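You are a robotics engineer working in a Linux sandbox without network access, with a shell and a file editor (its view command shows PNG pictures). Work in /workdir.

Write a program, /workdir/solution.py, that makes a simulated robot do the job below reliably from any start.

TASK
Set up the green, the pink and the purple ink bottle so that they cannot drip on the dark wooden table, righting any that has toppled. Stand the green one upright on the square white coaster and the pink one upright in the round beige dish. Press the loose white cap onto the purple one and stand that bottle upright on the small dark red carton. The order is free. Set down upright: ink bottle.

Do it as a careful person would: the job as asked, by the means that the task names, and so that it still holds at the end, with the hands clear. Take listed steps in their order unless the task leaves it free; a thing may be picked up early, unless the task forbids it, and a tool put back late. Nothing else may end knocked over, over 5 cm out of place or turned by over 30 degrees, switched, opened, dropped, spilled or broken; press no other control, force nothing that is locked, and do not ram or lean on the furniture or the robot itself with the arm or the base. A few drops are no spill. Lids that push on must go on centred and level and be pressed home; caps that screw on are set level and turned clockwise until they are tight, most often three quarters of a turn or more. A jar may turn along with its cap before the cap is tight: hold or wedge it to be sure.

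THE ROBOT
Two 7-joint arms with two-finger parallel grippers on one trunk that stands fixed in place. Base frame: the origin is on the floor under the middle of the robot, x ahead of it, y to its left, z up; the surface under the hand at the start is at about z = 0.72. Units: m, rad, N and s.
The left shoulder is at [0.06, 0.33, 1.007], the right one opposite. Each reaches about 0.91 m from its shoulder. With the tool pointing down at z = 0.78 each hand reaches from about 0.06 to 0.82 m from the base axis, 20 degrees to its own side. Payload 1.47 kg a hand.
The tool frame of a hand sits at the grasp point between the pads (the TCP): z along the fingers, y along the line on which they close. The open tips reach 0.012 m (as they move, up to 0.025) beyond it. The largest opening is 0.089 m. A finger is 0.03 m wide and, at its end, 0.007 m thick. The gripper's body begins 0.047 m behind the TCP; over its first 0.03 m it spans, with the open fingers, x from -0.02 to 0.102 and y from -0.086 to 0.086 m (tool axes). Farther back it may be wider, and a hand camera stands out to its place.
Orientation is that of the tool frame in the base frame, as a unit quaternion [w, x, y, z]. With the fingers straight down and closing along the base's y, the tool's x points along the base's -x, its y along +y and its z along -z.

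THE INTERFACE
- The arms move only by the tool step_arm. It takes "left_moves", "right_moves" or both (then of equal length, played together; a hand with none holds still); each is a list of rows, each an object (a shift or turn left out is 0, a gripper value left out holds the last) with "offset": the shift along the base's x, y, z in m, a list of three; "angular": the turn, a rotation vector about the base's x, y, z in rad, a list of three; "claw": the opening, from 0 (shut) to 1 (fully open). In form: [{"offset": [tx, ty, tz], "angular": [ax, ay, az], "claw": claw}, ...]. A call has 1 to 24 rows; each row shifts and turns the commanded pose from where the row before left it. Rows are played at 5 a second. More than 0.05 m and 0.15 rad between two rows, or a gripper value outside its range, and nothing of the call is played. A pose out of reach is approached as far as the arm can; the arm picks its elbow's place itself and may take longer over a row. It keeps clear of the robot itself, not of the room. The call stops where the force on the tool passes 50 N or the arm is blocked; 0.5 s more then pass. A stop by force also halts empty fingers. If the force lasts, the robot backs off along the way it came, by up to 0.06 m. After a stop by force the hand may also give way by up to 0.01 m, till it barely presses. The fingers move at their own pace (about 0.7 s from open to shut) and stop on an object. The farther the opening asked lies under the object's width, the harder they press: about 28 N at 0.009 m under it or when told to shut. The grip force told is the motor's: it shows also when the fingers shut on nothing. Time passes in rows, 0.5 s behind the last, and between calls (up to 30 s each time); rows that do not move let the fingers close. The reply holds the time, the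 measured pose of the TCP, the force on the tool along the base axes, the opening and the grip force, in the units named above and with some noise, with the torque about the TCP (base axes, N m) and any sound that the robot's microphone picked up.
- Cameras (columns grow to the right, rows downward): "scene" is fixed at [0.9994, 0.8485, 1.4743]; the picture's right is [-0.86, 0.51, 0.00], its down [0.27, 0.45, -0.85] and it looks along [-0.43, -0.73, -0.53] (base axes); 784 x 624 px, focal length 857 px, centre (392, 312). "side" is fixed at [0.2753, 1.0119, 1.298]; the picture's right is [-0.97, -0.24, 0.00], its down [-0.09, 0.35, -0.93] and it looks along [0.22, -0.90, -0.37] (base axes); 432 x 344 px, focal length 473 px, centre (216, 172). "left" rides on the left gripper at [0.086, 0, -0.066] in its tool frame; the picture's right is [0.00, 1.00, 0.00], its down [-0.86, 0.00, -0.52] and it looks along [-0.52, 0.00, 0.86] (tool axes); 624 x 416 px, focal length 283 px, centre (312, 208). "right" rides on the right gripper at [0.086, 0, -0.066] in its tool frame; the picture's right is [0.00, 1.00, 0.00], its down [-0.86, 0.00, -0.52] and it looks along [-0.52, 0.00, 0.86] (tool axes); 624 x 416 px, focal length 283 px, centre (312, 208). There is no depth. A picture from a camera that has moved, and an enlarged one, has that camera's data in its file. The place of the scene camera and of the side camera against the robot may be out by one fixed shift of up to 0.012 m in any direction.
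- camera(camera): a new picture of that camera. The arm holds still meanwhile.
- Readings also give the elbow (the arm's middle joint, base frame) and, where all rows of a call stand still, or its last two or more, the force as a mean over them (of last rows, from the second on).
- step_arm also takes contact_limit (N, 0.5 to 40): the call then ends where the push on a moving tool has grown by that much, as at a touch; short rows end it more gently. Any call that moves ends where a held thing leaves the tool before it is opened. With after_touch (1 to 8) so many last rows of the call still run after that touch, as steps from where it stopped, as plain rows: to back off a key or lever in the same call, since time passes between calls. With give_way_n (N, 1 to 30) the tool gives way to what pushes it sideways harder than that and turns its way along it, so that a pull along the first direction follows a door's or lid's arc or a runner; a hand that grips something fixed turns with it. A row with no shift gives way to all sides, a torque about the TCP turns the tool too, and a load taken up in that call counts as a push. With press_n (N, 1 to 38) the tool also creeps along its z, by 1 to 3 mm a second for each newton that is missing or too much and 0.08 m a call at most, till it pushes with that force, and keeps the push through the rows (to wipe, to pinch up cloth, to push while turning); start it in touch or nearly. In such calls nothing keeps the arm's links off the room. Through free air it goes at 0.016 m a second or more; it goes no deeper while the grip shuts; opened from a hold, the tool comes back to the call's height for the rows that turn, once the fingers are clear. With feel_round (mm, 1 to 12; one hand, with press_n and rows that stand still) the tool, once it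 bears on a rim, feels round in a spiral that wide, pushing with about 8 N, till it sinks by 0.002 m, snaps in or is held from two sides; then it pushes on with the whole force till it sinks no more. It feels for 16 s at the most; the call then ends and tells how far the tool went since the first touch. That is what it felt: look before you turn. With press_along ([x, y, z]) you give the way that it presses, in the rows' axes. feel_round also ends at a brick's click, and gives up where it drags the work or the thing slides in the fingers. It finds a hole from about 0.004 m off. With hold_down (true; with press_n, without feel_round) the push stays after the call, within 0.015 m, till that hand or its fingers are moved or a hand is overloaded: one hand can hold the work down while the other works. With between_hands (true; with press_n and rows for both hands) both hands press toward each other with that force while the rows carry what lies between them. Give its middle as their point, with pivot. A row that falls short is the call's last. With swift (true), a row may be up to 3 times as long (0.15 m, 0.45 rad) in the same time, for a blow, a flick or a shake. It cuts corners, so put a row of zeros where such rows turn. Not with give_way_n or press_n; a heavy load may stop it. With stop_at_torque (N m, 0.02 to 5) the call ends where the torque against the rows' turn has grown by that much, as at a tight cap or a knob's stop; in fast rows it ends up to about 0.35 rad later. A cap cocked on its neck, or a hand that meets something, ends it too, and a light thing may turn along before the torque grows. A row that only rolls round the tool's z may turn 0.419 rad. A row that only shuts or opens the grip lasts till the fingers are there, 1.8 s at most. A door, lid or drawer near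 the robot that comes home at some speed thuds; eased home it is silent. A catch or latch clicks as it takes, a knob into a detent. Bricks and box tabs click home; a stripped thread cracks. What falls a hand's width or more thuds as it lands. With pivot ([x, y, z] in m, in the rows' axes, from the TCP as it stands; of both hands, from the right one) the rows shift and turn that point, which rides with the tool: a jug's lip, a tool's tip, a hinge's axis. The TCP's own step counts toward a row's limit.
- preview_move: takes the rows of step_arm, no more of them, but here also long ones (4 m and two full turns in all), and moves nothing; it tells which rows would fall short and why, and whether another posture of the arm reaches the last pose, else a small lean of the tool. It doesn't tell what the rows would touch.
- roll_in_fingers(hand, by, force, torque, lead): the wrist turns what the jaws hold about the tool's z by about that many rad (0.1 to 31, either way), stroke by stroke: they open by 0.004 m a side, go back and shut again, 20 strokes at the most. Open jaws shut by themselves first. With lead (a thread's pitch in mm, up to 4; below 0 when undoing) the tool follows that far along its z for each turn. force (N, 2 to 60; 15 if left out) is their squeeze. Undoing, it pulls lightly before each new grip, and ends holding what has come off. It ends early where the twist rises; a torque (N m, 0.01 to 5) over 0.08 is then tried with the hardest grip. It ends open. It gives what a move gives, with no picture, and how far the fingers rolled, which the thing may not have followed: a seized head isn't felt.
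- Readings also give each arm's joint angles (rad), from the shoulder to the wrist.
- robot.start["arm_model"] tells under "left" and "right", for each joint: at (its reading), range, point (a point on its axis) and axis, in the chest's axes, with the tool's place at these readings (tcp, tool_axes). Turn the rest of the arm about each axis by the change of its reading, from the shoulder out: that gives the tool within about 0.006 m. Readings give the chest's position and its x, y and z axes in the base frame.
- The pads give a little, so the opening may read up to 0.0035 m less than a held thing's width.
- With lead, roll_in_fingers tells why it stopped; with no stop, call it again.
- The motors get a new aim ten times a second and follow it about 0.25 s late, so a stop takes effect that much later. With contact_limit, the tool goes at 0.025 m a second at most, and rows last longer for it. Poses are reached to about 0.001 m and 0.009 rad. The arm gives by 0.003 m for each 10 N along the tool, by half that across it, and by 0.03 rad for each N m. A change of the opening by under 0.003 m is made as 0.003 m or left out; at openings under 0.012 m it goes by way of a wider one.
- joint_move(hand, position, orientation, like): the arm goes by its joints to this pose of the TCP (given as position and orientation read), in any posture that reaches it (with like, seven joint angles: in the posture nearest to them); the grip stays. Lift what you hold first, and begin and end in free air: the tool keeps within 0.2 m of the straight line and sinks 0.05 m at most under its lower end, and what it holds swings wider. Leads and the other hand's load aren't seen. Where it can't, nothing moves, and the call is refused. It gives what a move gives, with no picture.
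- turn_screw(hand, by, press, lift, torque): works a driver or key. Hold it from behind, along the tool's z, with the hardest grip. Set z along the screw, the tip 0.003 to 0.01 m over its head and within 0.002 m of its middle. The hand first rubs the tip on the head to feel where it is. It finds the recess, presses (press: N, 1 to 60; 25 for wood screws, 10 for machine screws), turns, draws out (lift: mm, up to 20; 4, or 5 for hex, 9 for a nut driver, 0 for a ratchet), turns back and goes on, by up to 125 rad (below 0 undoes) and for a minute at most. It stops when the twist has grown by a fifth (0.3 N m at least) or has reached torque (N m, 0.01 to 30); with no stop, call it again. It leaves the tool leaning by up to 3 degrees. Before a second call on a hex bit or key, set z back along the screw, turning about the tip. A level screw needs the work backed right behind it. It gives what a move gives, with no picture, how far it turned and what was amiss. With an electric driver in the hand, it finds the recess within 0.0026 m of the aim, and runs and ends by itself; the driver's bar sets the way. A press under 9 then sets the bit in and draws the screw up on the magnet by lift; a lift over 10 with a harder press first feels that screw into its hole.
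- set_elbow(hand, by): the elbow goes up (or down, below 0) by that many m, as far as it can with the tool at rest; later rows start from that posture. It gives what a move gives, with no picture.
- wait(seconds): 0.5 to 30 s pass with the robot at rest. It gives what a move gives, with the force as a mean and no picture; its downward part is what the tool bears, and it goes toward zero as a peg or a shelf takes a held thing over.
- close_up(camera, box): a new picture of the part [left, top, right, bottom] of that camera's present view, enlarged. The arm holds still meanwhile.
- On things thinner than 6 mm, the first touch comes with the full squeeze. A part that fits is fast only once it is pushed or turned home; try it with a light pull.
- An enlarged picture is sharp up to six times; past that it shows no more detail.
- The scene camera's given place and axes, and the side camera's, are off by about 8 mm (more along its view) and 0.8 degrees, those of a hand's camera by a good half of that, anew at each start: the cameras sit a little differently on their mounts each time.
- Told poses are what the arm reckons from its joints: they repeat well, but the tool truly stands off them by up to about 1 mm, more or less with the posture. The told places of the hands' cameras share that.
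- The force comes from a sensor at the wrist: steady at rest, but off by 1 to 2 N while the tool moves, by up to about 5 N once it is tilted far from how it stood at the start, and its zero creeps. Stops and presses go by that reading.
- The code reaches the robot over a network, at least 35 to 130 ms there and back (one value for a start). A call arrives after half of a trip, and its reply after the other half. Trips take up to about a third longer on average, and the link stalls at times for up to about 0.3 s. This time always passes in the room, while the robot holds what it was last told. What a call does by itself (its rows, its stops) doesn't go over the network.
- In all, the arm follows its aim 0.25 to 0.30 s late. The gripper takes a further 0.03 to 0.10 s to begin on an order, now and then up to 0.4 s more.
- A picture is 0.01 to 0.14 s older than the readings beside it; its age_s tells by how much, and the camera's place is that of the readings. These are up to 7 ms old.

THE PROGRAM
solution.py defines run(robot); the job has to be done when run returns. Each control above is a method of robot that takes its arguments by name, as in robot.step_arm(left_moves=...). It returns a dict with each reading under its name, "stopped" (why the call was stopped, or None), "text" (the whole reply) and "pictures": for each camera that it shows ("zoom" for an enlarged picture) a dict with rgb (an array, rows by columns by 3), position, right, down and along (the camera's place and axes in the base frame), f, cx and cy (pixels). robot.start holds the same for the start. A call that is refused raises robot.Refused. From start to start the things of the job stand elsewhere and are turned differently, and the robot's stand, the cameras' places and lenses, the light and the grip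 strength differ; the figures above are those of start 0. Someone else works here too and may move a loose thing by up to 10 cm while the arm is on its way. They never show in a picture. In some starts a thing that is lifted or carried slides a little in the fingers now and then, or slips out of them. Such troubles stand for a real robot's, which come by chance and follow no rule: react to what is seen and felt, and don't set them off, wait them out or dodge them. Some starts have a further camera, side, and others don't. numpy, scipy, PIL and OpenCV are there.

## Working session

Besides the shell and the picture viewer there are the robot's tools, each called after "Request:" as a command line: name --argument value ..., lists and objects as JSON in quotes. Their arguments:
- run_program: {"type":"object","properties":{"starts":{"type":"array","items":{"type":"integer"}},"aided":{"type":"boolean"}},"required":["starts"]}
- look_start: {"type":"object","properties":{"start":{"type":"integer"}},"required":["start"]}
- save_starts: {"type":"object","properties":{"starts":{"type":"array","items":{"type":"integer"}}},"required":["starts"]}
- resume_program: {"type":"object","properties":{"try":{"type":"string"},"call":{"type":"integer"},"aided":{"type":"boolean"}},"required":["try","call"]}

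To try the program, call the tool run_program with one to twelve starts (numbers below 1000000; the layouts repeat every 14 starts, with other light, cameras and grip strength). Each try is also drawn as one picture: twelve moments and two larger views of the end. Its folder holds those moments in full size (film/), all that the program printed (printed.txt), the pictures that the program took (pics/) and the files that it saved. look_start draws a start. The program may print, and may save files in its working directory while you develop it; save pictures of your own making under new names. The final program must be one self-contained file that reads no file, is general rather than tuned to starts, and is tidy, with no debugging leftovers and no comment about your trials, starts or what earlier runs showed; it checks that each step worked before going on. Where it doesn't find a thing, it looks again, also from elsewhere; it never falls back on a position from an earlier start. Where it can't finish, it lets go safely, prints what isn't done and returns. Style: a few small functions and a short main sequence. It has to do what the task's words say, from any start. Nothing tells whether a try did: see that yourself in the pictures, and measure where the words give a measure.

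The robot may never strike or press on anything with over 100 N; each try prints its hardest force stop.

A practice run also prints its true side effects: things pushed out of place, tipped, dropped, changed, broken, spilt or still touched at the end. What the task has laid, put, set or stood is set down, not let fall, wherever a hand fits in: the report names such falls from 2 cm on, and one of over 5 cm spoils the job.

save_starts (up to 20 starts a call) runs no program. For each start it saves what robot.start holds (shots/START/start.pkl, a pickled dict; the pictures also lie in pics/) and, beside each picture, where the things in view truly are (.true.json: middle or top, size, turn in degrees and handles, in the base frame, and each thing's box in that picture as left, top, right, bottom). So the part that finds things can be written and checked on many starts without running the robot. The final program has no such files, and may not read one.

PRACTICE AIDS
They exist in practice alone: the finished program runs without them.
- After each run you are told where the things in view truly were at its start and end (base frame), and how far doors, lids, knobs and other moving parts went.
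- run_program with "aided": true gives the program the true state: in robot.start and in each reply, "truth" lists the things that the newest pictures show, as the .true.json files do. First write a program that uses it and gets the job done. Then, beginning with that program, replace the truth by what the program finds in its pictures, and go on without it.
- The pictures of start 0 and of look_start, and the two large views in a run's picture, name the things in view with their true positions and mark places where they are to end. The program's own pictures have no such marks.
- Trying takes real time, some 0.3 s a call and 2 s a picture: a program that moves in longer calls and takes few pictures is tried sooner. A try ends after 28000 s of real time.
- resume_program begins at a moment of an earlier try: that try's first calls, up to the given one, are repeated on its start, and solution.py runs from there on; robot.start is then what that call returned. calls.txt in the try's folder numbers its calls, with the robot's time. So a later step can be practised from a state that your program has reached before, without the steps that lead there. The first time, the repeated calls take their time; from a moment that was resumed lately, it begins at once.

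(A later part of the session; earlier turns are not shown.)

```bash
cd /workdir/dev && ls && wc -l p1_see.py p2_arm.py p3_job.py && cat mk.sh hook.py lg.sh
```

```text
base.py
cal0.py
cal1.py
col0.py
col1.py
col2.py
coldata.pkl
dd.py
e1.py
e2.py
e3.py
e4.py
e5.py
fk.py
grid.py
hook.py
k1.py
k2.py
lg.sh
m0.png
m1.png
m2.png
mk.sh
mont.py
p1_see.py
p1_see.v1
p2_act.py
p2_act.v1
p2_act.v2
p2_arm.py
p3_job.py
short.py
sol.py
t1.py
t2.py
t3.py
t4.py
t5.py
t6.py
truth.py
  430 p1_see.py
  212 p2_arm.py
  513 p3_job.py
 1155 total
#!/bin/bash
cd /workdir/dev; cat p1_see.py p2_arm.py p3_job.py > sol.py
if [ "$1" = final ]; then cp sol.py ../solution.py; else cat sol.py hook.py > ../solution.py; fi
python -c "import sys; sys.path.insert(0,'/workdir/dev'); import sol" && wc -l sol.py


# ======== development logging (not part of the final program)
import builtins, time, pickle, traceback
LOG = open("log.txt", "w")
STATE = {}
def log(*a): builtins.print("%6.1f" % STATE["job"].readings.get("clock", 0) if "job" in STATE else "", *a, file=LOG, flush=True)
def print(*a): builtins.print(*a); log("PRINT", *a)
def mm(v): return np.round(np.asarray(v) * 1e3, 1).tolist()
TRUE_NAME = {"green": "ink refill", "pink": "ink refill", "purple": "ink refill", "cap": "ink refill cap", "coaster": "coaster blank", "dish": "sorting dish", "carton": "gems carton"}
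def err(t):
    T = [x for x in STATE.get("truth", []) if x["name"] == TRUE_NAME[t.name]]
    if not T: return ""
    c = t.at((t.shape.height - .022) / 2) if t.name in PLACES and t.shape is not SHAPES["purple"] else t.middle
    x = min(T, key=lambda x: np.linalg.norm(c - x["centre"]))
    return "err %s tilt %d/%d" % (mm(c - x["centre"]), np.degrees(np.arccos(np.clip(t.axis[2], -1, 1))), x["tilt"])
def desc(t): return "%s p%s a%s %s" % (t.name, np.round(t.p, 4).tolist(), np.round(t.axis, 2).tolist(), err(t))
def wrap(cls, name, before=None, after=None):
    f = getattr(cls, name)
    def g(self, *a, **k):
        if before: before(self, *a, **k)
        r = f(self, *a, **k)
        if after: after(self, r, *a, **k)
        return r
    setattr(cls, name, g)
class Spy:
    def __init__(s, r): s.r = r; s.n = 0; s.Refused = r.Refused; s.start = r.start
    def __getattr__(s, name):
        def call(**k):
            s.n += 1; r = getattr(s.r, name)(**k)
            if name == "camera" and r.get("truth"):
                if k["camera"] == "left": STATE["truth"] = []
                STATE["truth"] = STATE.get("truth", []) + list(r["truth"])
            if name in ("camera", "close_up"):
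                STATE["last"] = (STATE.get("last", []) + [(s.n, k["camera"], dict(list(r["pictures"].values())[0], readings={a: b for a, b in STATE["job"].readings.items() if a[:4] in ("left", "righ")}))])[-9:]
            if name == "preview_move" and any("fall short" in x for x in r): log("  #%d preview" % s.n, r["text"][:150])
            if name in ("step_arm", "joint_move"):
                h = k.get("hand") or ("left" if "left_moves" in k else "right")
                log("  #%d" % s.n, name[:5], h[0], len(k.get(h + "_moves", [])), r[h + "_position"], "F", r[h + "_ft_force"], "w", r[h + "_gripper_width"], "q", np.round(r[h + "_joint angles"], 1).tolist(), "dq %.2f" % abs(np.array(k["like"]) - r[h + "_joint angles"]).max() if "like" in k else "", "el", np.round(r[h + "_elbow"], 2).tolist(), r.get("heard") or "", (r["stopped"] or "")[:70])
            return r
        return call
def pdesc(pl):
    if pl is None: return "none"
    g = pl.grip; hd = lambda R: np.degrees(np.arctan2(R[0, 1], -R[1, 1]))
    return "%s %s cost %.1f a%d h%d hd%d/%d gap%d/%d" % (g.name, pl.hand.name, pl.cost, round(np.degrees(np.arctan2(g.axis[0], -g.axis[2]))), round(-(g.p - Z * .007) @ g.axis * 1e3), hd(pl.taking.R), hd(pl.setting.R), pl.taking.gap * 1e3, pl.setting.gap * 1e3)
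def dump(tag):
    j = STATE["job"]
    pickle.dump(dict(last=STATE["last"], things={n: (t.p, t.R) for n, t in j.things.items()}, clutter=np.float32(j.clutter), free=j.free_spot, table=j.table, mounts=j.mounts, whites=j.whites, capped=j.capped,
                     readings={k: v for k, v in j.readings.items() if k not in ("pictures", "truth")}, held={h.name: h.held and (h.held.name, h.held.p, h.held.R) for h in j.hands}), open("d%03d_%s.pkl" % (j.robot.n, tag), "wb"))
def surveyed(j, r):
    log("SURVEY table %.4f" % j.table, "undone", j.undone()); dump("survey")
    for t in j.things.values(): log("   ", desc(t), "merit %.2f" % STATE["merit"].get(t.name, -9))
wrap(Job, "__init__", after=lambda j, r, robot: STATE.update(job=j, merit={}))
wrap(Job, "survey", after=surveyed)
wrap(Job, "look", after=lambda j, r, *a: STATE["last"].__setitem__(slice(None), STATE["last"][-3 - len(r):]) or dump("look"))
wrap(Job, "best_plan", after=lambda j, r, *a: log("PLAN", pdesc(r)))
wrap(Job, "take", before=lambda j, pl, t: log("taking", pdesc(pl)))
wrap(Job, "refit", after=lambda j, r, *a: log("refit", desc(r)))
wrap(Job, "cap_on_top", after=lambda j, r, v: merit(r, v) > .2 and log("cap on top", desc(r), "off", mm(r.p - j.things["purple"].at(.09)), "views", len(v), "merit %.2f" % merit(r, v)))
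wrap(Job, "refit_load", before=lambda j, h, v: STATE.update(old=h.held), after=lambda j, r, h, v: log("load", desc(h.load), "CHANGED %s" % mm(h.held.middle - STATE["old"].middle) if h.held is not STATE["old"] else ""))
for _n in ("hand_over", "set_down", "press_cap", "back_off", "ease_out", "put_aside"): wrap(Job, _n, before=lambda j, *a, n=_n: log(n.upper()))
_gain = gain
def gain(t, p, R, v):
    g = _gain(t, p, R, v)
    if len(p) == 1: log("gain %.3f" % g[0], mm(p[0] - t.p), "deg %.0f" % np.degrees(np.arccos(min(1, R[0][:, 2] @ t.axis))))
    return g
_find = find
def find(name, shape, views, *a):
    t = _find(name, shape, views, *a); STATE["merit"][name] = merit(t, views)
    if name == "cap": log("loose cap", desc(t), "merit %.2f" % STATE["merit"][name])
    return t
_vacated = vacated
def vacated(thing, views):
    o = []
    for v in views:
        a, g = v.read(thing.shape, thing.p[None], thing.R[None]); t = v.read(thing.shape, thing.p[None], thing.R[None], 0)[1]
        o.append((a[t > .5].sum() / a.sum(), a[g > 0].sum() / a.sum()))
    r = _vacated(thing, views); o = np.array(o)
    if r or o[:, 0].sum() > max(.2, .35 * o[:, 1].sum()): log("vacated?", thing.name, r, np.round(o, 2).tolist())
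    if r: dump("vacated")
    return r
_run = run
def run(robot):
    t0 = time.time()
    try: _run(Spy(robot))
    except Exception: builtins.print(traceback.format_exc()[-900:]); log(traceback.format_exc())
    log("END real %.0f" % (time.time() - t0))
#!/bin/bash
# usage: lg.sh run [from] [to] : high-level log lines
grep -v "^ *[0-9.]*   *#" /workdir/runs/$1/log.txt | grep -v "^ *[0-9.]*     " | grep -v "loose cap" | cut -c1-170 | sed -n "${2:-1},${3:-999}p"
```

```bash
cd /workdir/dev && cat p1_see.py
```

```text
"""Stands three ink bottles on their coaster, dish and carton, and caps the purple one.

The robot surveys the table with both hand cameras, calibrates them against each other, fits
coloured models of the things to the pictures and plans collision-free grasps. It looks again
before every grasp and every set-down, and surveys anew whenever something is not as expected.
"""
import itertools
from dataclasses import dataclass, replace

import cv2
import numpy as np
from scipy import ndimage
from scipy.optimize import least_squares
from scipy.spatial import cKDTree
from scipy.spatial.transform import Rotation

X, Y, Z = np.eye(3)
SIGN = {"left": 1, "right": -1}
RANDOM = np.random.default_rng(0)


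class Trouble(Exception):
    """A step did not work out: make things safe, look again and plan anew."""


def unit(v):
    return v / np.linalg.norm(v, axis=-1, keepdims=True)


def turn(rotvec):
    return Rotation.from_rotvec(rotvec).as_matrix()


def spin(axis, angles):
    return turn(np.multiply.outer(angles, axis))


def rotvec(matrix):
    return Rotation.from_matrix(matrix).as_rotvec()


def heading(angle):
    return np.array([np.cos(angle), np.sin(angle), 0.0])


def along(axis, start=Z):
    """The least rotation that takes start to this axis."""
    return Rotation.align_vectors(axis, start)[0].as_matrix()


# ---------------------------------------------------------------- shapes

# Ranges of hue (degrees), chroma and lightness, in log colour against the camera's white.
COLOURS = {
    "table": ((-29, 2), (0.13, 0.9), (-3.0, -0.35)),
    "green": ((-165, -95), (0.17, 3.0), (-3.0, 1.0)),
    "pink": ((18, 46), (0.42, 3.0), (-1.8, 1.0)),
    "purple": ((33, 95), (0.07, 0.42), (-0.95, 1.0)),
    "red": ((2, 34), (0.17, 0.66), (-3.0, -0.25)),
    "beige": ((-51, -25), (0.11, 0.5), (-0.85, 1.0)),
    "white": ((-999, 999), (-1.0, 0.11), (-0.75, 1.0)),
}
COLOUR = {name: i for i, name in enumerate(COLOURS)}


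@dataclass
class Shape:
    """Surface samples (z up from the middle of the base) with area vectors and colours."""
    points: np.ndarray
    areas: np.ndarray
    colours: np.ndarray
    radius: float
    height: float

    def __getitem__(self, pick):
        return replace(self, points=self.points[pick], areas=self.areas[pick], colours=self.colours[pick])


def lattice(area, spacing):
    i = np.arange(int(area / spacing ** 2) + 12) + 0.5
    return i / len(i), i * 0.6180339887 % 1


def lathe(profile, spacing):
    """A body of revolution; each (height, radius, colour) ends a band of that colour."""
    parts = []
    for (h0, r0, _), (h1, r1, colour) in zip([(0, 0, None)] + profile, profile):
        s, t = lattice(np.pi * (r0 + r1) * np.hypot(h1 - h0, r1 - r0), spacing)
        r, cos, sin = r0 + s * (r1 - r0), np.cos(2 * np.pi * t), np.sin(2 * np.pi * t)
        normals = np.c_[(h1 - h0) * cos, (h1 - h0) * sin, np.full(len(s), r0 - r1)]
        parts.append((np.c_[r * cos, r * sin, h0 + s * (h1 - h0)],
                      normals * (2 * np.pi * r / len(s))[:, None], np.full(len(s), COLOUR[colour])))
    return Shape(*map(np.concatenate, zip(*parts)), max(r for _, r, _ in profile), profile[-1][0])


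def block(size, colour, spacing):
    parts = []
    for normal in (X, -X, Y, -Y, Z):
        u, v = np.roll(normal, 1) * size, np.roll(normal, 2) * size
        area = np.linalg.norm(np.cross(u, v))
        s, t = lattice(area, spacing)
        points = (normal + Z) * size / 2 + np.outer(s - 0.5, u) + np.outer(t - 0.5, v)
        parts.append((points, np.tile(normal * area / len(s), (len(s), 1)), np.full(len(s), COLOUR[colour])))
    return Shape(*map(np.concatenate, zip(*parts)), min(size[:2]) / 2, size[2])


def cap_profile(h):
    return [(h, 0.0075, "white"), (h + 0.0135, 0.0075, "white"),
            (h + 0.022, 0.0023, "white"), (h + 0.022, 0, "white")]


def bottle(colour, r, h, capped):
    profile = [(0, r, colour), (0.009, r, colour), (0.23 * h, r, "white"), (0.31 * h, r, colour),
               (h - 0.0152, r, "white"), (h - 0.0072, r, colour)]
    top = [(h - 0.0018, 0.0075, colour), (h, 0.0075, colour)] + cap_profile(h)[1:]
    return lathe(profile + (top if capped else [(h, 0.0055, colour), (h, 0, colour)]), 0.0028)


SHAPES = {
    "green": bottle("green", 0.0155, 0.08, True),
    "pink": bottle("pink", 0.0135, 0.09, True),
    "purple": bottle("purple", 0.0135, 0.09, False),
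    "coaster": block(np.array([0.095, 0.095, 0.004]), "white", 0.003),
    "dish": lathe([(0, 0.034, "beige"), (0.036, 0.047, "beige"), (0.036, 0, "beige")], 0.004),
    "carton": block(np.array([0.08, 0.07, 0.06]), "red", 0.0045),
    "cap": lathe(cap_profile(0), 0.0012),
}
CAPPED_PURPLE = bottle("purple", 0.0135, 0.09, True)
PLACES = {"green": "coaster", "pink": "dish", "purple": "carton"}


@dataclass
class Thing:
    name: str
    shape: Shape
    p: np.ndarray
    R: np.ndarray

    @property
    def axis(self):
        return self.R[:, 2]

    @property
    def upright(self):
        return self.axis[2] > np.cos(0.14)

    @property
    def middle(self):
        return self.at(self.shape.height / 2)

    @property
    def points(self):
        return self.p + self.shape.points @ self.R.T

    def at(self, height):
        return self.p + height * self.axis

    def carried(self, p, R):
        """From the frame of a tool with this pose into the base frame."""
        return replace(self, p=p + R @ self.p, R=R @ self.R)

    def gripped(self, p, R):
        """Into the frame of a tool with this pose, centred between its fingers."""
        middle, axis = (self.middle - p) @ R * [1, 0, 1], unit(self.axis @ R * [1, 0, 1])
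        return replace(self, p=middle - axis * self.shape.height / 2, R=turn(Y * np.arctan2(axis[0], axis[2])))


# ---------------------------------------------------------------- seeing

def white_of(rgb):
    pixels = rgb[::3, ::3].reshape(-1, 3) + 1.0
    pixels = pixels[(pixels.max(1) < 250) & (pixels.max(1) < 1.35 * pixels.min(1))]
    return np.median(pixels[pixels.min(1) >= np.percentile(pixels.min(1), 75)], axis=0)


class View:
    """A picture, its camera's pose, and how well each pixel agrees with each colour (0: hidden)."""

    def __init__(self, camera, picture, blinds=()):
        self.camera, self.rgb, self.f, self.blinds = camera, picture["rgb"], picture["f"], blinds
        self.centre = np.array([picture["cx"], picture["cy"]])
        self.p = np.array(picture["position"], float)
        self.R = np.column_stack([picture["right"], picture["down"], picture["along"]])

    def develop(self, mount, white):
        self.p, self.R = self.p + self.R @ mount[:3], self.R @ turn(mount[3:])
        log = np.log((cv2.GaussianBlur(self.rgb.astype(np.float32), (0, 0), 0.8) + 8) / np.float32(white + 8))
        a, b = log[..., 0] - log[..., 1], log[..., 2] - log[..., 1]
        values = np.degrees(np.arctan2(b, a)), np.hypot(a, b), log.mean(2)
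        maps = [np.min([np.minimum(v - low, high - v) / soft
                        for v, (low, high), soft in zip(values, ranges, (6, 0.04, 0.2))], axis=0)
                for ranges in COLOURS.values()]
        maps = np.clip(np.dstack(maps), -1, 1)
        maps = np.maximum(maps, -0.3 - 0.7 * np.maximum(maps[..., :1], 0))  # bare table speaks most against
        free = np.ones(a.shape, np.uint8)
        for part in self.blinds:
            if ((part - self.p) @ self.R[:, 2]).min() > 0.02:
                cv2.fillConvexPoly(free, cv2.convexHull(np.int32(self.project(part))), 0)
        self.maps = np.pad(maps * free[..., None], ((1, 1), (1, 1), (0, 0))).astype(np.float32)
        return self

    def project(self, points):
        local = (points - self.p) @ self.R
        return local[..., :2] / np.maximum(local[..., 2:], 1e-3) * self.f + self.centre

    def pixels(self, points):
        """Indices into maps; what is out of the picture lands on their empty border."""
        uv = self.project(points) + 1
        rows, columns, _ = self.maps.shape
        return np.clip(uv[..., 1], 0, rows - 1).astype(int), np.clip(uv[..., 0], 0, columns - 1).astype(int)

    def read(self, shape, p, R, colours=None):
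        """For a batch of poses: each sample's apparent area and its pixel's agreement."""
        points = p[:, None] + shape.points @ R.transpose(0, 2, 1)
        eye = np.einsum("kij,ki->kj", R, self.p - p)
        facing = eye @ shape.areas.T - (shape.areas * shape.points).sum(1)
        range2 = (eye ** 2).sum(1)[:, None] - 2 * eye @ shape.points.T + (shape.points ** 2).sum(1)
        colours = shape.colours if colours is None else colours
        return np.maximum(facing, 0) / range2 ** 1.5, self.maps[(*self.pixels(points), colours)]


def features(view, table):
    """SIFT features of the picture as seen from straight above, with their rays."""
    lens = np.array([[view.f, 0, view.centre[0] - 0.5], [0, view.f, view.centre[1] - 0.5], [0, 0, 1]])
    warp = lens @ view.R.T @ np.column_stack([Y / 1000, X / 1000, [0.35, -0.45, table + 0.015] - view.p])
    grey = cv2.warpPerspective(cv2.cvtColor(view.rgb, cv2.COLOR_RGB2GRAY), warp, (900, 750),
                               flags=cv2.WARP_INVERSE_MAP | cv2.INTER_CUBIC)
    sift = cv2.SIFT_create(contrastThreshold=0.012, enable_precise_upscale=True)
    keys, codes = sift.detectAndCompute(grey, None)
    return unit(np.array([(*k.pt, 1) for k in keys]).reshape(-1, 3) @ (np.linalg.inv(lens) @ warp).T), codes


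def calibrate(views, table):
    """How each camera truly sits on its mount (shift, turn), and the table's true height."""
    found = [features(view, table) for view in views]
    pairs = [(i, j, found[i][0][a.queryIdx], found[j][0][a.trainIdx])
             for i, j in itertools.combinations(range(len(views)), 2) if min(len(found[i][0]), len(found[j][0])) > 2
             for a, b in cv2.BFMatcher().knnMatch(found[i][1], found[j][1], k=2) if a.distance < 0.8 * b.distance]
    first, second, rays1, rays2 = map(np.array, zip(*pairs))
    cameras = ["left", "right", "scene"]
    owner = [cameras.index(view.camera) for view in views]
    told_p, told_R = np.array([view.p for view in views]), np.array([view.R for view in views])
    prior = np.repeat([0.004, 0.008] * 2 + [0.012, 0.015] + [0.0002, 0.0004] * len(views), 3)

    def meet(x, use):
        """How far the paired rays miss each other, and at what height."""
        mounts = x.reshape(-1, 6)[owner] + x.reshape(-1, 6)[3:]
        p, R = told_p + np.einsum("nij,nj->ni", told_R, mounts[:, :3]), told_R @ turn(mounts[:, 3:])
        a = np.einsum("nij,nj->ni", R[first[use]], rays1[use])
        b = np.einsum("nij,nj->ni", R[second[use]], rays2[use])
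        base, normal = p[second[use]] - p[first[use]], np.cross(a, b)
        reach = (np.cross(base, b) * normal).sum(1) / (normal ** 2).sum(1)
        return (base * unit(normal)).sum(1), p[first[use], 2] + reach * a[:, 2]

    x = np.zeros(len(prior))
    for gate in (0.03, 0.005, 0.002):
        miss, height = meet(x, slice(None))
        use = (abs(miss) < gate) & (height > table - 0.04) & (height < table + 0.18)
        x = least_squares(lambda x: np.r_[meet(x, use)[0] * 4 / gate, x / prior], x,
                          loss="soft_l1", x_scale=prior, ftol=1e-5).x
    height = meet(x, use)[1]
    for window in (0.012, 0.006, 0.003):
        table = np.median(height[abs(height - table) < window])
    return dict(zip(cameras, x.reshape(-1, 6))), table


def agreement(shape, p, R, views):
    """For a batch of poses: the share of the least agreeing colour that shows where it is in view."""
    groups = (shape.colours[:, None] == np.unique(shape.colours)).astype(float)
    shown = seen = 0
    for view in views:
        area, agrees = view.read(shape, p, R)
        shown += (area * (agrees > 0)) @ groups / (area @ groups + 1e-12)
        seen += (area * (agrees != 0)) @ groups / (area @ groups + 1e-12)
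    return (shown / np.maximum(seen, len(views) / 2)).min(1)


def colour_volume(views, cells):
    """For each cell and colour: the share of the views that show this colour there."""
    shown = seen = 0
    for view in views:
        agrees = view.maps[view.pixels(cells)]
        shown, seen = shown + np.uint8(agrees > 0), seen + np.uint8(agrees[..., :1] != 0)
    return shown / np.maximum(seen, np.float32(len(views) / 2))


def shows(thing, views):
    return any(agreement(thing.shape, thing.p[None], thing.R[None], [view])[0] > 0.35 for view in views)


def gain(thing, p, R, views):
    """By what share of the visible surface these poses match better than the present one."""
    score, total = 0, 1e-9
    for view in views:
        area, agrees = view.read(thing.shape, np.r_[thing.p[None], p], np.r_[thing.R[None], R])
        area = area * np.sum((view.p - thing.middle) ** 2)
        seen = (area * (agrees != 0)).sum(1) + 1e-9
        score += (area * agrees).sum(1) * seen[0] / np.maximum(seen, 0.6 * seen[0])
        total += seen[0]
    return (score[1:] - score[0]) / total


def fit(thing, views, shifts, turns=(), rounds=10):
    """Moves the thing by mixes of these shifts and turns until it best matches the views."""
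    basis = np.array([(*s, 0, 0, 0) for s in shifts] + [(0, 0, 0, *t) for t in turns])

    def poses(mixes):
        R = turn(mixes @ basis[:, 3:])
        return thing.middle + mixes @ basis[:, :3] + R @ (thing.p - thing.middle), R @ thing.R

    mean, spread = np.zeros(len(basis)), np.eye(len(basis))
    for _ in range(rounds):
        tries = mean + RANDOM.normal(size=(20 * len(basis), len(basis))) @ np.linalg.cholesky(spread).T
        best = tries[np.argsort(-gain(thing, *poses(tries), views))[:len(tries) // 4]]
        spread = 0.75 * (best - mean).T @ (best - mean) / len(best) + 0.1 * spread
        mean = best.mean(0)
    return Thing(thing.name, thing.shape, *poses(mean))


def settle(thing, views, table, reach):
    """Fits a thing that is at rest, within about this reach of where it is supposed."""
    if thing.name in ("coaster", "dish", "carton"):
        return fit(thing, views, [X * reach, Y * reach], [Z * reach * 30] * (thing.name != "dish"))
    sideways = thing.R.T[:2] * min(reach / thing.shape.height * 3, 0.3)
    thing = fit(thing, views, np.eye(3) * reach, sideways)
    if thing.axis[2] > (0.8 if thing.name == "cap" else 0.98):
        thing = replace(thing, p=thing.middle - Z * thing.shape.height / 2, R=np.eye(3))
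        if abs(thing.p[2] - table) < 0.0025:
            return fit(replace(thing, p=np.r_[thing.p[:2], table]), views, [X * 0.001, Y * 0.001], rounds=6)
        return fit(thing, views, np.eye(3) * 0.001, rounds=6)
    return thing


def halo(thing, views):
    """How much the thing's own colour goes on beyond its outline (0 to 1)."""
    shares = []
    for view in views:
        outline = view.project(thing.points)
        outline = outline[cv2.convexHull(np.float32(outline), returnPoints=False)[:, 0]]
        outline = outline + unit(outline - outline.mean(0)) * view.f * 0.007 / np.linalg.norm(thing.p - view.p)
        ring = np.linspace(outline, np.roll(outline, 1, 0), 4, endpoint=False).reshape(-1, 2)
        u, v = np.clip(ring + 1, 0, np.array(view.maps.shape[1::-1]) - 1).astype(int).T
        shares += list(view.maps[v, u, np.bincount(thing.shape.colours).argmax()])
    return np.mean([s > 0 for s in shares if s] or [1])


def merit(thing, views):
    """How believable it is that the thing rests here."""
    propped = 0.15 < abs(thing.axis[2]) < 0.95
    blending = halo(thing, views) * (0.3 if thing.name in PLACES else 1)
    return agreement(thing.shape, thing.p[None], thing.R[None], views)[0] - blending - 0.05 * propped


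CELL = 0.005


def grid(table):
    return np.stack(np.meshgrid(np.arange(0.3, 0.97, CELL), np.arange(-0.45, 0.45, CELL),
                                table + np.arange(0.5, 34) * CELL, indexing="ij"), axis=-1)


def guesses(name, shape, volume, cells):
    """Batches of poses that would explain the strongest blobs of the thing's colour."""
    blob, angles = volume[..., shape.colours[0]], np.arange(0, 2 * np.pi, 0.2)
    lying = [[along(heading(a) * np.cos(rise) + Z * np.sin(rise)) for a in angles] for rise in (0, 0.35, -0.35, 0.7)]
    if name in PLACES:
        blob, stances = ndimage.gaussian_filter(blob, 0.8), [[np.eye(3)]] + lying
        anchors = shape.points[shape.colours == shape.colours[0], 2].max() * np.array([0.05, 0.27, 0.85, 0.92, 1])
    else:
        layer, size = int(shape.height * 0.45 / CELL), shape.radius / CELL / 2
        blob, cells = blob[:, :, layer:layer + 1], cells[:, :, layer:layer + 1]
        blob = ndimage.gaussian_filter(blob, size) - 0.7 * ndimage.gaussian_filter(blob, 2.5 * size)
        stances, anchors = np.split(spin(Z, angles / 2), 4) + lying[:name == "cap"], [(layer + 0.5) * CELL]
    peaks = np.argwhere(blob == ndimage.maximum_filter(blob, 5))
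    for peak, turns in itertools.product(peaks[np.argsort(-blob[tuple(peaks.T)])[:6]], stances):
        poses = [(cells[tuple(peak)] - h * R[:, 2], R) for h in anchors for R in turns]
        yield map(np.array, zip(*poses))


def find(name, shape, views, volume, cells, table, known):
    candidates = []
    for p, R in guesses(name, shape, volume, cells):
        best = agreement(shape[::4], p, R, views).argmax()
        thing = Thing(name, shape[::3], p[best], R[best])
        if all(np.linalg.norm(other.points - thing.middle, axis=1).min() > 0.009 for other in known if name == "cap"):
            candidates.append(thing)
    candidates.sort(key=lambda thing: -merit(thing, views))
    thing = max((settle(t, views, table, 0.005) for t in candidates[:4]), key=lambda t: merit(t, views))
    return settle(replace(thing, shape=shape), views, table, 0.0015)


def vacated(thing, views):
    """Whether bare table shows where the thing was."""
    bare = own = 0
    for view in views:
        area, agrees = view.read(thing.shape, thing.p[None], thing.R[None])
        table = view.read(thing.shape, thing.p[None], thing.R[None], COLOUR["table"])[1]
        bare += area[table > 0.5].sum() / area.sum()
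        own += area[agrees > 0].sum() / area.sum()
    return bare > max(0.3, 0.5 * own)


def registered(views, thing):
    """The views that show this thing well, each shifted to show it exactly at its place."""
    for view in views:
        seen = fit(thing, [view], view.R.T[:2] * 0.0012)
        if shows(seen, [view]):
            view.p = view.p + thing.p - seen.p
            yield view


def carve(views, cells, things):
    """Surface points of whatever else stands on the table, and the middle of its freest patch."""
    table = np.array([view.maps[(*view.pixels(cells), COLOUR["table"])] for view in views])
    seen, through = (table != 0).sum(0), (table > 0.9).sum(0)
    bare = ndimage.binary_opening((table[..., 0] > 0).sum(0) >= np.maximum(3, seen[..., 0] / 2), np.ones((3, 3)))
    if not bare.any():
        raise Trouble("the table is not in view")
    top, known = np.zeros((2, *bare.shape), np.uint8)
    cv2.fillConvexPoly(top, cv2.convexHull(np.int32(np.argwhere(bare)[:, ::-1])), 1)
    for thing in things:
        footprint = np.int32(np.round((thing.points - cells[0, 0, 0])[:, 1::-1] / CELL))
        cv2.fillConvexPoly(known, cv2.convexHull(footprint), 1)
    solid = (through == 0) & (seen >= 3) & ~ndimage.binary_dilation(known, iterations=2)[..., None]
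    solid[..., 0] &= top > 0
    for k in range(1, solid.shape[2]):  # only what rises from the table, with little overhang
        solid[..., k] &= ndimage.maximum_filter(solid[..., k - 1], 3 if k % 6 == 1 else 1)
    room = ndimage.distance_transform_edt(top & ~solid.any(2) & (known == 0)) * (cells[:, :, 0, 0] < 0.6)
    free = cells[(*np.unravel_index(room.argmax(), room.shape), 0)] - Z * CELL / 2
    return cells[solid & ~ndimage.binary_erosion(solid)], free
```

```bash
cd /workdir/dev && cat p2_arm.py
```

```text
# ---------------------------------------------------------------- arms and hands

UPPER_ARM, FOREARM, WRIST = np.array([[0.0525, 0, 0.293], [-0.0775, 0, 0.3425], [-0.076, 0, 0.2468]])
FLANGE = np.diag([-1.0, -1, 1])
JOINT_RANGES = np.array([[-3.05, -2.02, -3.05, -0.05, -3.05, -1.65, -3.05], [3.05, 2.05, 3.05, 3.15, 3.05, 3.1, 3.05]])
FINGER_TIP = 0.025
FULL_OPENING = 0.089


def leaning(yaw, lean):
    """The tool's axes when it leans from straight down towards a heading, the camera on top."""
    return spin(Z, yaw) @ spin(Y, -lean) @ np.diag([1.0, -1, -1])


def effort(q, other):
    """How unlike two postures are."""
    return (q - other) ** 2 @ [0.3, 1, 0.3, 1, 1, 1, 1]


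def hand_boxes(opening, held=None):
    """Low and high corners of boxes round the hand's +y half and its load, in the tool's frame."""
    w = opening / 2
    boxes = [((-0.015, w, 0.012), (0.015, w + 0.007, FINGER_TIP)),
             ((-0.015, w, -0.016), (0.015, w + 0.013, 0.012)),
             ((-0.016, w, -0.033), (0.016, w + 0.026, -0.016)),
             ((-0.02, w, -0.047), (0.02, w + 0.044, -0.033)),
             ((-0.027, -1, -0.09), (0.027, max(0.051, w + 0.05), -0.047)),
             ((-0.04, -1, -0.16), (0.04, 0.052, -0.09)),
             ((-0.052, -1, -0.3), (0.052, 0.052, -0.16)),
             ((0, -1, -0.13), (0.103, 0.013, -0.049))]
    if held:
        r = held.shape.radius
        boxes += [(held.at(h) - r, held.at(h) + r) for h in np.linspace(r, held.shape.height - r, 5)]
    return np.array(boxes)


def lowest(p, R, boxes):
    """The height of the lowest corner of the boxes and their mirror images."""
    picks = itertools.product((0, 1), (-1, 1), (0, 1))
    corners = np.concatenate([np.c_[boxes[:, i, 0], side * boxes[:, 1, 1], boxes[:, k, 2]] for i, side, k in picks])
    return p[..., 2] + (R[..., 2, :] @ corners.T).min(-1)


def kept_above(floor, p, R, opening):
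    """How far back along its axis the tool must stay for its fingertips to clear the floor."""
    return np.maximum(floor + 0.002 - lowest(p, R, hand_boxes(opening)[:1]), 0) / np.maximum(-R[..., 2, 2], 0.01)


class Obstacles:
    def __init__(self, points, table):
        self.points, self.table, self.tree = points, table, cKDTree(points)

    def distance(self, points):
        return np.minimum(self.tree.query(points, distance_upper_bound=0.13)[0], points[:, 2] - self.table)

    def gap(self, p, R, boxes):
        """The room round a tool's boxes, up to 0.03 m; below zero where something is inside."""
        local = (self.points - p) @ R
        local[:, 1] = abs(local[:, 1])
        local = local[((local > boxes[:, 0].min(0) - 0.03) & (local < boxes[:, 1].max(0) + 0.03)).all(1), None]
        return np.maximum(boxes[:, 0] - local, local - boxes[:, 1]).max(2).min(initial=0.03)


class Arm:
    """The kinematics of one arm."""

    def __init__(self, name):
        self.name, self.sign = name, SIGN[name]
        self.shoulder = np.array([0.06, 0.33 * self.sign, 1.007])
        self.senses = np.array([-self.sign, 1] * 3 + [-self.sign])

    def links(self, q):
        """Elbow, wrist and the tool's pose for these joint angles."""
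        frames = list(itertools.accumulate(map(spin, [Z, Y] * 4, (q * self.senses).T), np.matmul))
        elbow = self.shoulder + frames[2] @ UPPER_ARM
        wrist = elbow + frames[3] @ FOREARM
        return elbow, wrist, wrist + frames[5] @ WRIST, frames[6] @ FLANGE

    def postures(self, p, R):
        """Joint angles that reach a batch of poses, sampled by the last joint, and the pose of each."""
        pose, q7, flipped = map(np.ravel, np.meshgrid(range(len(p)), np.linspace(-2.9, 2.9, 59), (False, True)))
        last = R[pose] @ FLANGE @ spin(Z, -q7)
        reach = np.einsum("nij,ni->nj", last, p[pose] - self.shoulder) - WRIST
        a, b = np.linalg.norm([UPPER_ARM, FOREARM], axis=1)
        cos4 = ((reach ** 2).sum(1) - a ** 2 - b ** 2) / (2 * a * b)
        q4 = np.arccos(np.clip(cos4, -1, 1)) + np.arccos(UPPER_ARM @ FOREARM / a / b)
        arm = spin(Y, -q4) @ UPPER_ARM + FOREARM
        sin5 = -reach[:, 1] / arm[:, 0]
        q5 = np.arctan2(sin5, np.where(flipped, -1, 1) * np.sqrt(np.maximum(1 - sin5 ** 2, 0)))
        q6 = np.arctan2(arm[:, 0] * np.cos(q5), arm[:, 2]) - np.arctan2(reach[:, 0], reach[:, 2])
        upper = last @ spin(Y, -q6) @ spin(Z, -q5) @ spin(Y, -q4)
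        lean = np.where(upper[:, 0, 2] >= upper[:, 2, 0], 1, -1)
        q1, q3 = np.arctan2(*(lean * upper[:, 1::-1, 2].T)), np.arctan2(lean * upper[:, 2, 1], -lean * upper[:, 2, 0])
        q2 = lean * np.arccos(np.clip(upper[:, 2, 2], -1, 1))
        q = np.c_[q1, q2, q3, q4, q5, (q6 + 2.4) % (2 * np.pi) - 2.4, q7] * self.senses
        valid = (abs(cos4) < 1) & (abs(sin5) < 1)
        return q[valid], pose[valid]

    def strain(self, q, obstacles):
        """Low where the elbow is up and in, the wrist is clear and no joint is near its end."""
        elbow, wrist, _, _ = self.links(q)
        excess = np.c_[(0.2 - np.minimum(q - JOINT_RANGES[0], JOINT_RANGES[1] - q)) / 0.07, (0.7 - q[:, 3]) / 0.08,
                       (abs(self.sign * elbow[:, 1] - 0.31) - 0.18) / 0.02, (-0.12 - elbow[:, 0]) / 0.02,
                       (0.2 - wrist[:, 0]) / 0.02, (0.09 - obstacles.distance(wrist)) / 0.008]
        return np.exp(excess).sum(1) + 2 * (1.3 - elbow[:, 2]) + 0.02 * (q[:, ::2] ** 2).sum(1)

    def best_postures(self, p, R, obstacles, near=None, loyalty=0.05):
        """For a batch of poses: the least strain (infinite if out of reach) and its joint angles."""
        q, pose = self.postures(p, R)
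        cost = self.strain(q, obstacles) + (0 if near is None else loyalty * effort(q, near))
        costs, best, order = np.full(len(p), np.inf), np.zeros((len(p), 7)), np.argsort(-cost)
        costs[pose[order]], best[pose[order]] = cost[order], q[order]
        return costs, best


class Hand(Arm):
    def __init__(self, robot, name, readings):
        super().__init__(name)
        self.robot, self.readings, self.other = robot, readings, None
        self.held = None  # the thing in the fingers, in the tool's frame
        self.engaged = None  # the opening that frees the fingers, while they are round a thing

    @property
    def pose(self):
        w, x, y, z = self.readings[self.name + "_orientation"]
        return np.array(self.readings[self.name + "_position"]), Rotation.from_quat([x, y, z, w]).as_matrix()

    @property
    def joints(self):
        return np.array(self.readings[self.name + "_joint angles"])

    @property
    def width(self):
        return self.readings[self.name + "_gripper_width"]

    @property
    def load(self):
        return self.held.carried(*self.pose)

    def parts(self, count):
        """Lattices of points that fill the convex parts of the hand and the forearm."""
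        (p, R), (elbow, wrist, _, _) = self.pose, self.links(self.joints)
        steps = np.array(list(itertools.product(np.linspace(0, 1, count), repeat=3)))
        boxes = np.maximum(hand_boxes(self.width), [-1, 0, -1])
        forearm = np.linspace(elbow, wrist, count)[:, None] + (steps - 0.5) * 0.11
        return [p + (low + steps * (high - low)) * [1, side, 1] @ R.T
                for low, high in boxes for side in (1, -1)] + [forearm.reshape(-1, 3)]

    def check_load(self):
        if self.held and self.width < 2 * self.held.shape.radius - 0.0045:
            name, self.held = self.held.name, None
            raise Trouble(f"the {name} left the fingers")

    def note(self, reply, may_stop):
        self.readings.update(reply)
        self.check_load()
        self.other.check_load()
        if reply["stopped"] and not may_stop:
            raise Trouble(f"the {self.name} hand was stopped: {reply['stopped']}")
        return reply

    def play(self, rows, may_stop=True, **options):
        return self.note(self.robot.step_arm(**{self.name + "_moves": rows}, **options), may_stop)

    def swing(self, q):
        """Goes to these joint angles on a straight line through joint space."""
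        path = np.linspace(self.joints, q, int(abs(q - self.joints).max()) + 2)[1:]
        for like, p, R in zip(path, *self.links(path)[2:]):
            orientation = np.roll(Rotation.from_matrix(R).as_quat(), 1).tolist()
            self.note(self.robot.joint_move(hand=self.name, position=p.tolist(), orientation=orientation,
                                            like=like.tolist()), False)

    def move(self, p, R=None, opening=None, **options):
        """Moves the tool on a short straight line."""
        start, R0 = self.pose
        shift, twist = p - start, np.zeros(3) if R is None else rotvec(R @ R0.T)
        count = int(max(np.linalg.norm(shift), np.linalg.norm(twist) / 3) / 0.035) + 1
        row = {"offset": (shift / count).tolist(), "angular": (twist / count).tolist()}
        self.play([row if opening is None else {**row, "claw": opening / FULL_OPENING}] * count, False, **options)
        if np.linalg.norm(self.pose[0] - p) > 0.008:
            raise Trouble(f"the {self.name} hand fell short")

    def move_exactly(self, p, R, **options):
        self.move(p, R, **options)
        for _ in range(3):
            error = p - self.pose[0]
            if np.linalg.norm(error) > 0.0006:
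                self.play([{"offset": (0.6 * error).tolist()}, {}])

    def touch_down(self, most):
        """Sinks gently until the hand meets something; returns whether it did."""
        rows = [{"offset": [0, 0, -0.0012]}] * min(24, int(most / 0.0012))
        return bool(self.play(rows, contact_limit=2)["stopped"])

    def set_fingers(self, opening):
        self.play([{"claw": opening / FULL_OPENING}])

    def grip(self, thing):
        diameter = 2 * thing.shape.radius
        self.set_fingers(diameter - 0.009)
        if not -0.004 < self.width - diameter < 0.002:
            raise Trouble(f"the fingers did not close on the {thing.name}")
        self.held = thing.gripped(*self.pose)

    def let_go(self):
        self.held = None
        self.set_fingers(self.engaged)
        p, R = self.pose
        self.engaged = None
        self.move(p - 0.065 * R[:, 2])
```

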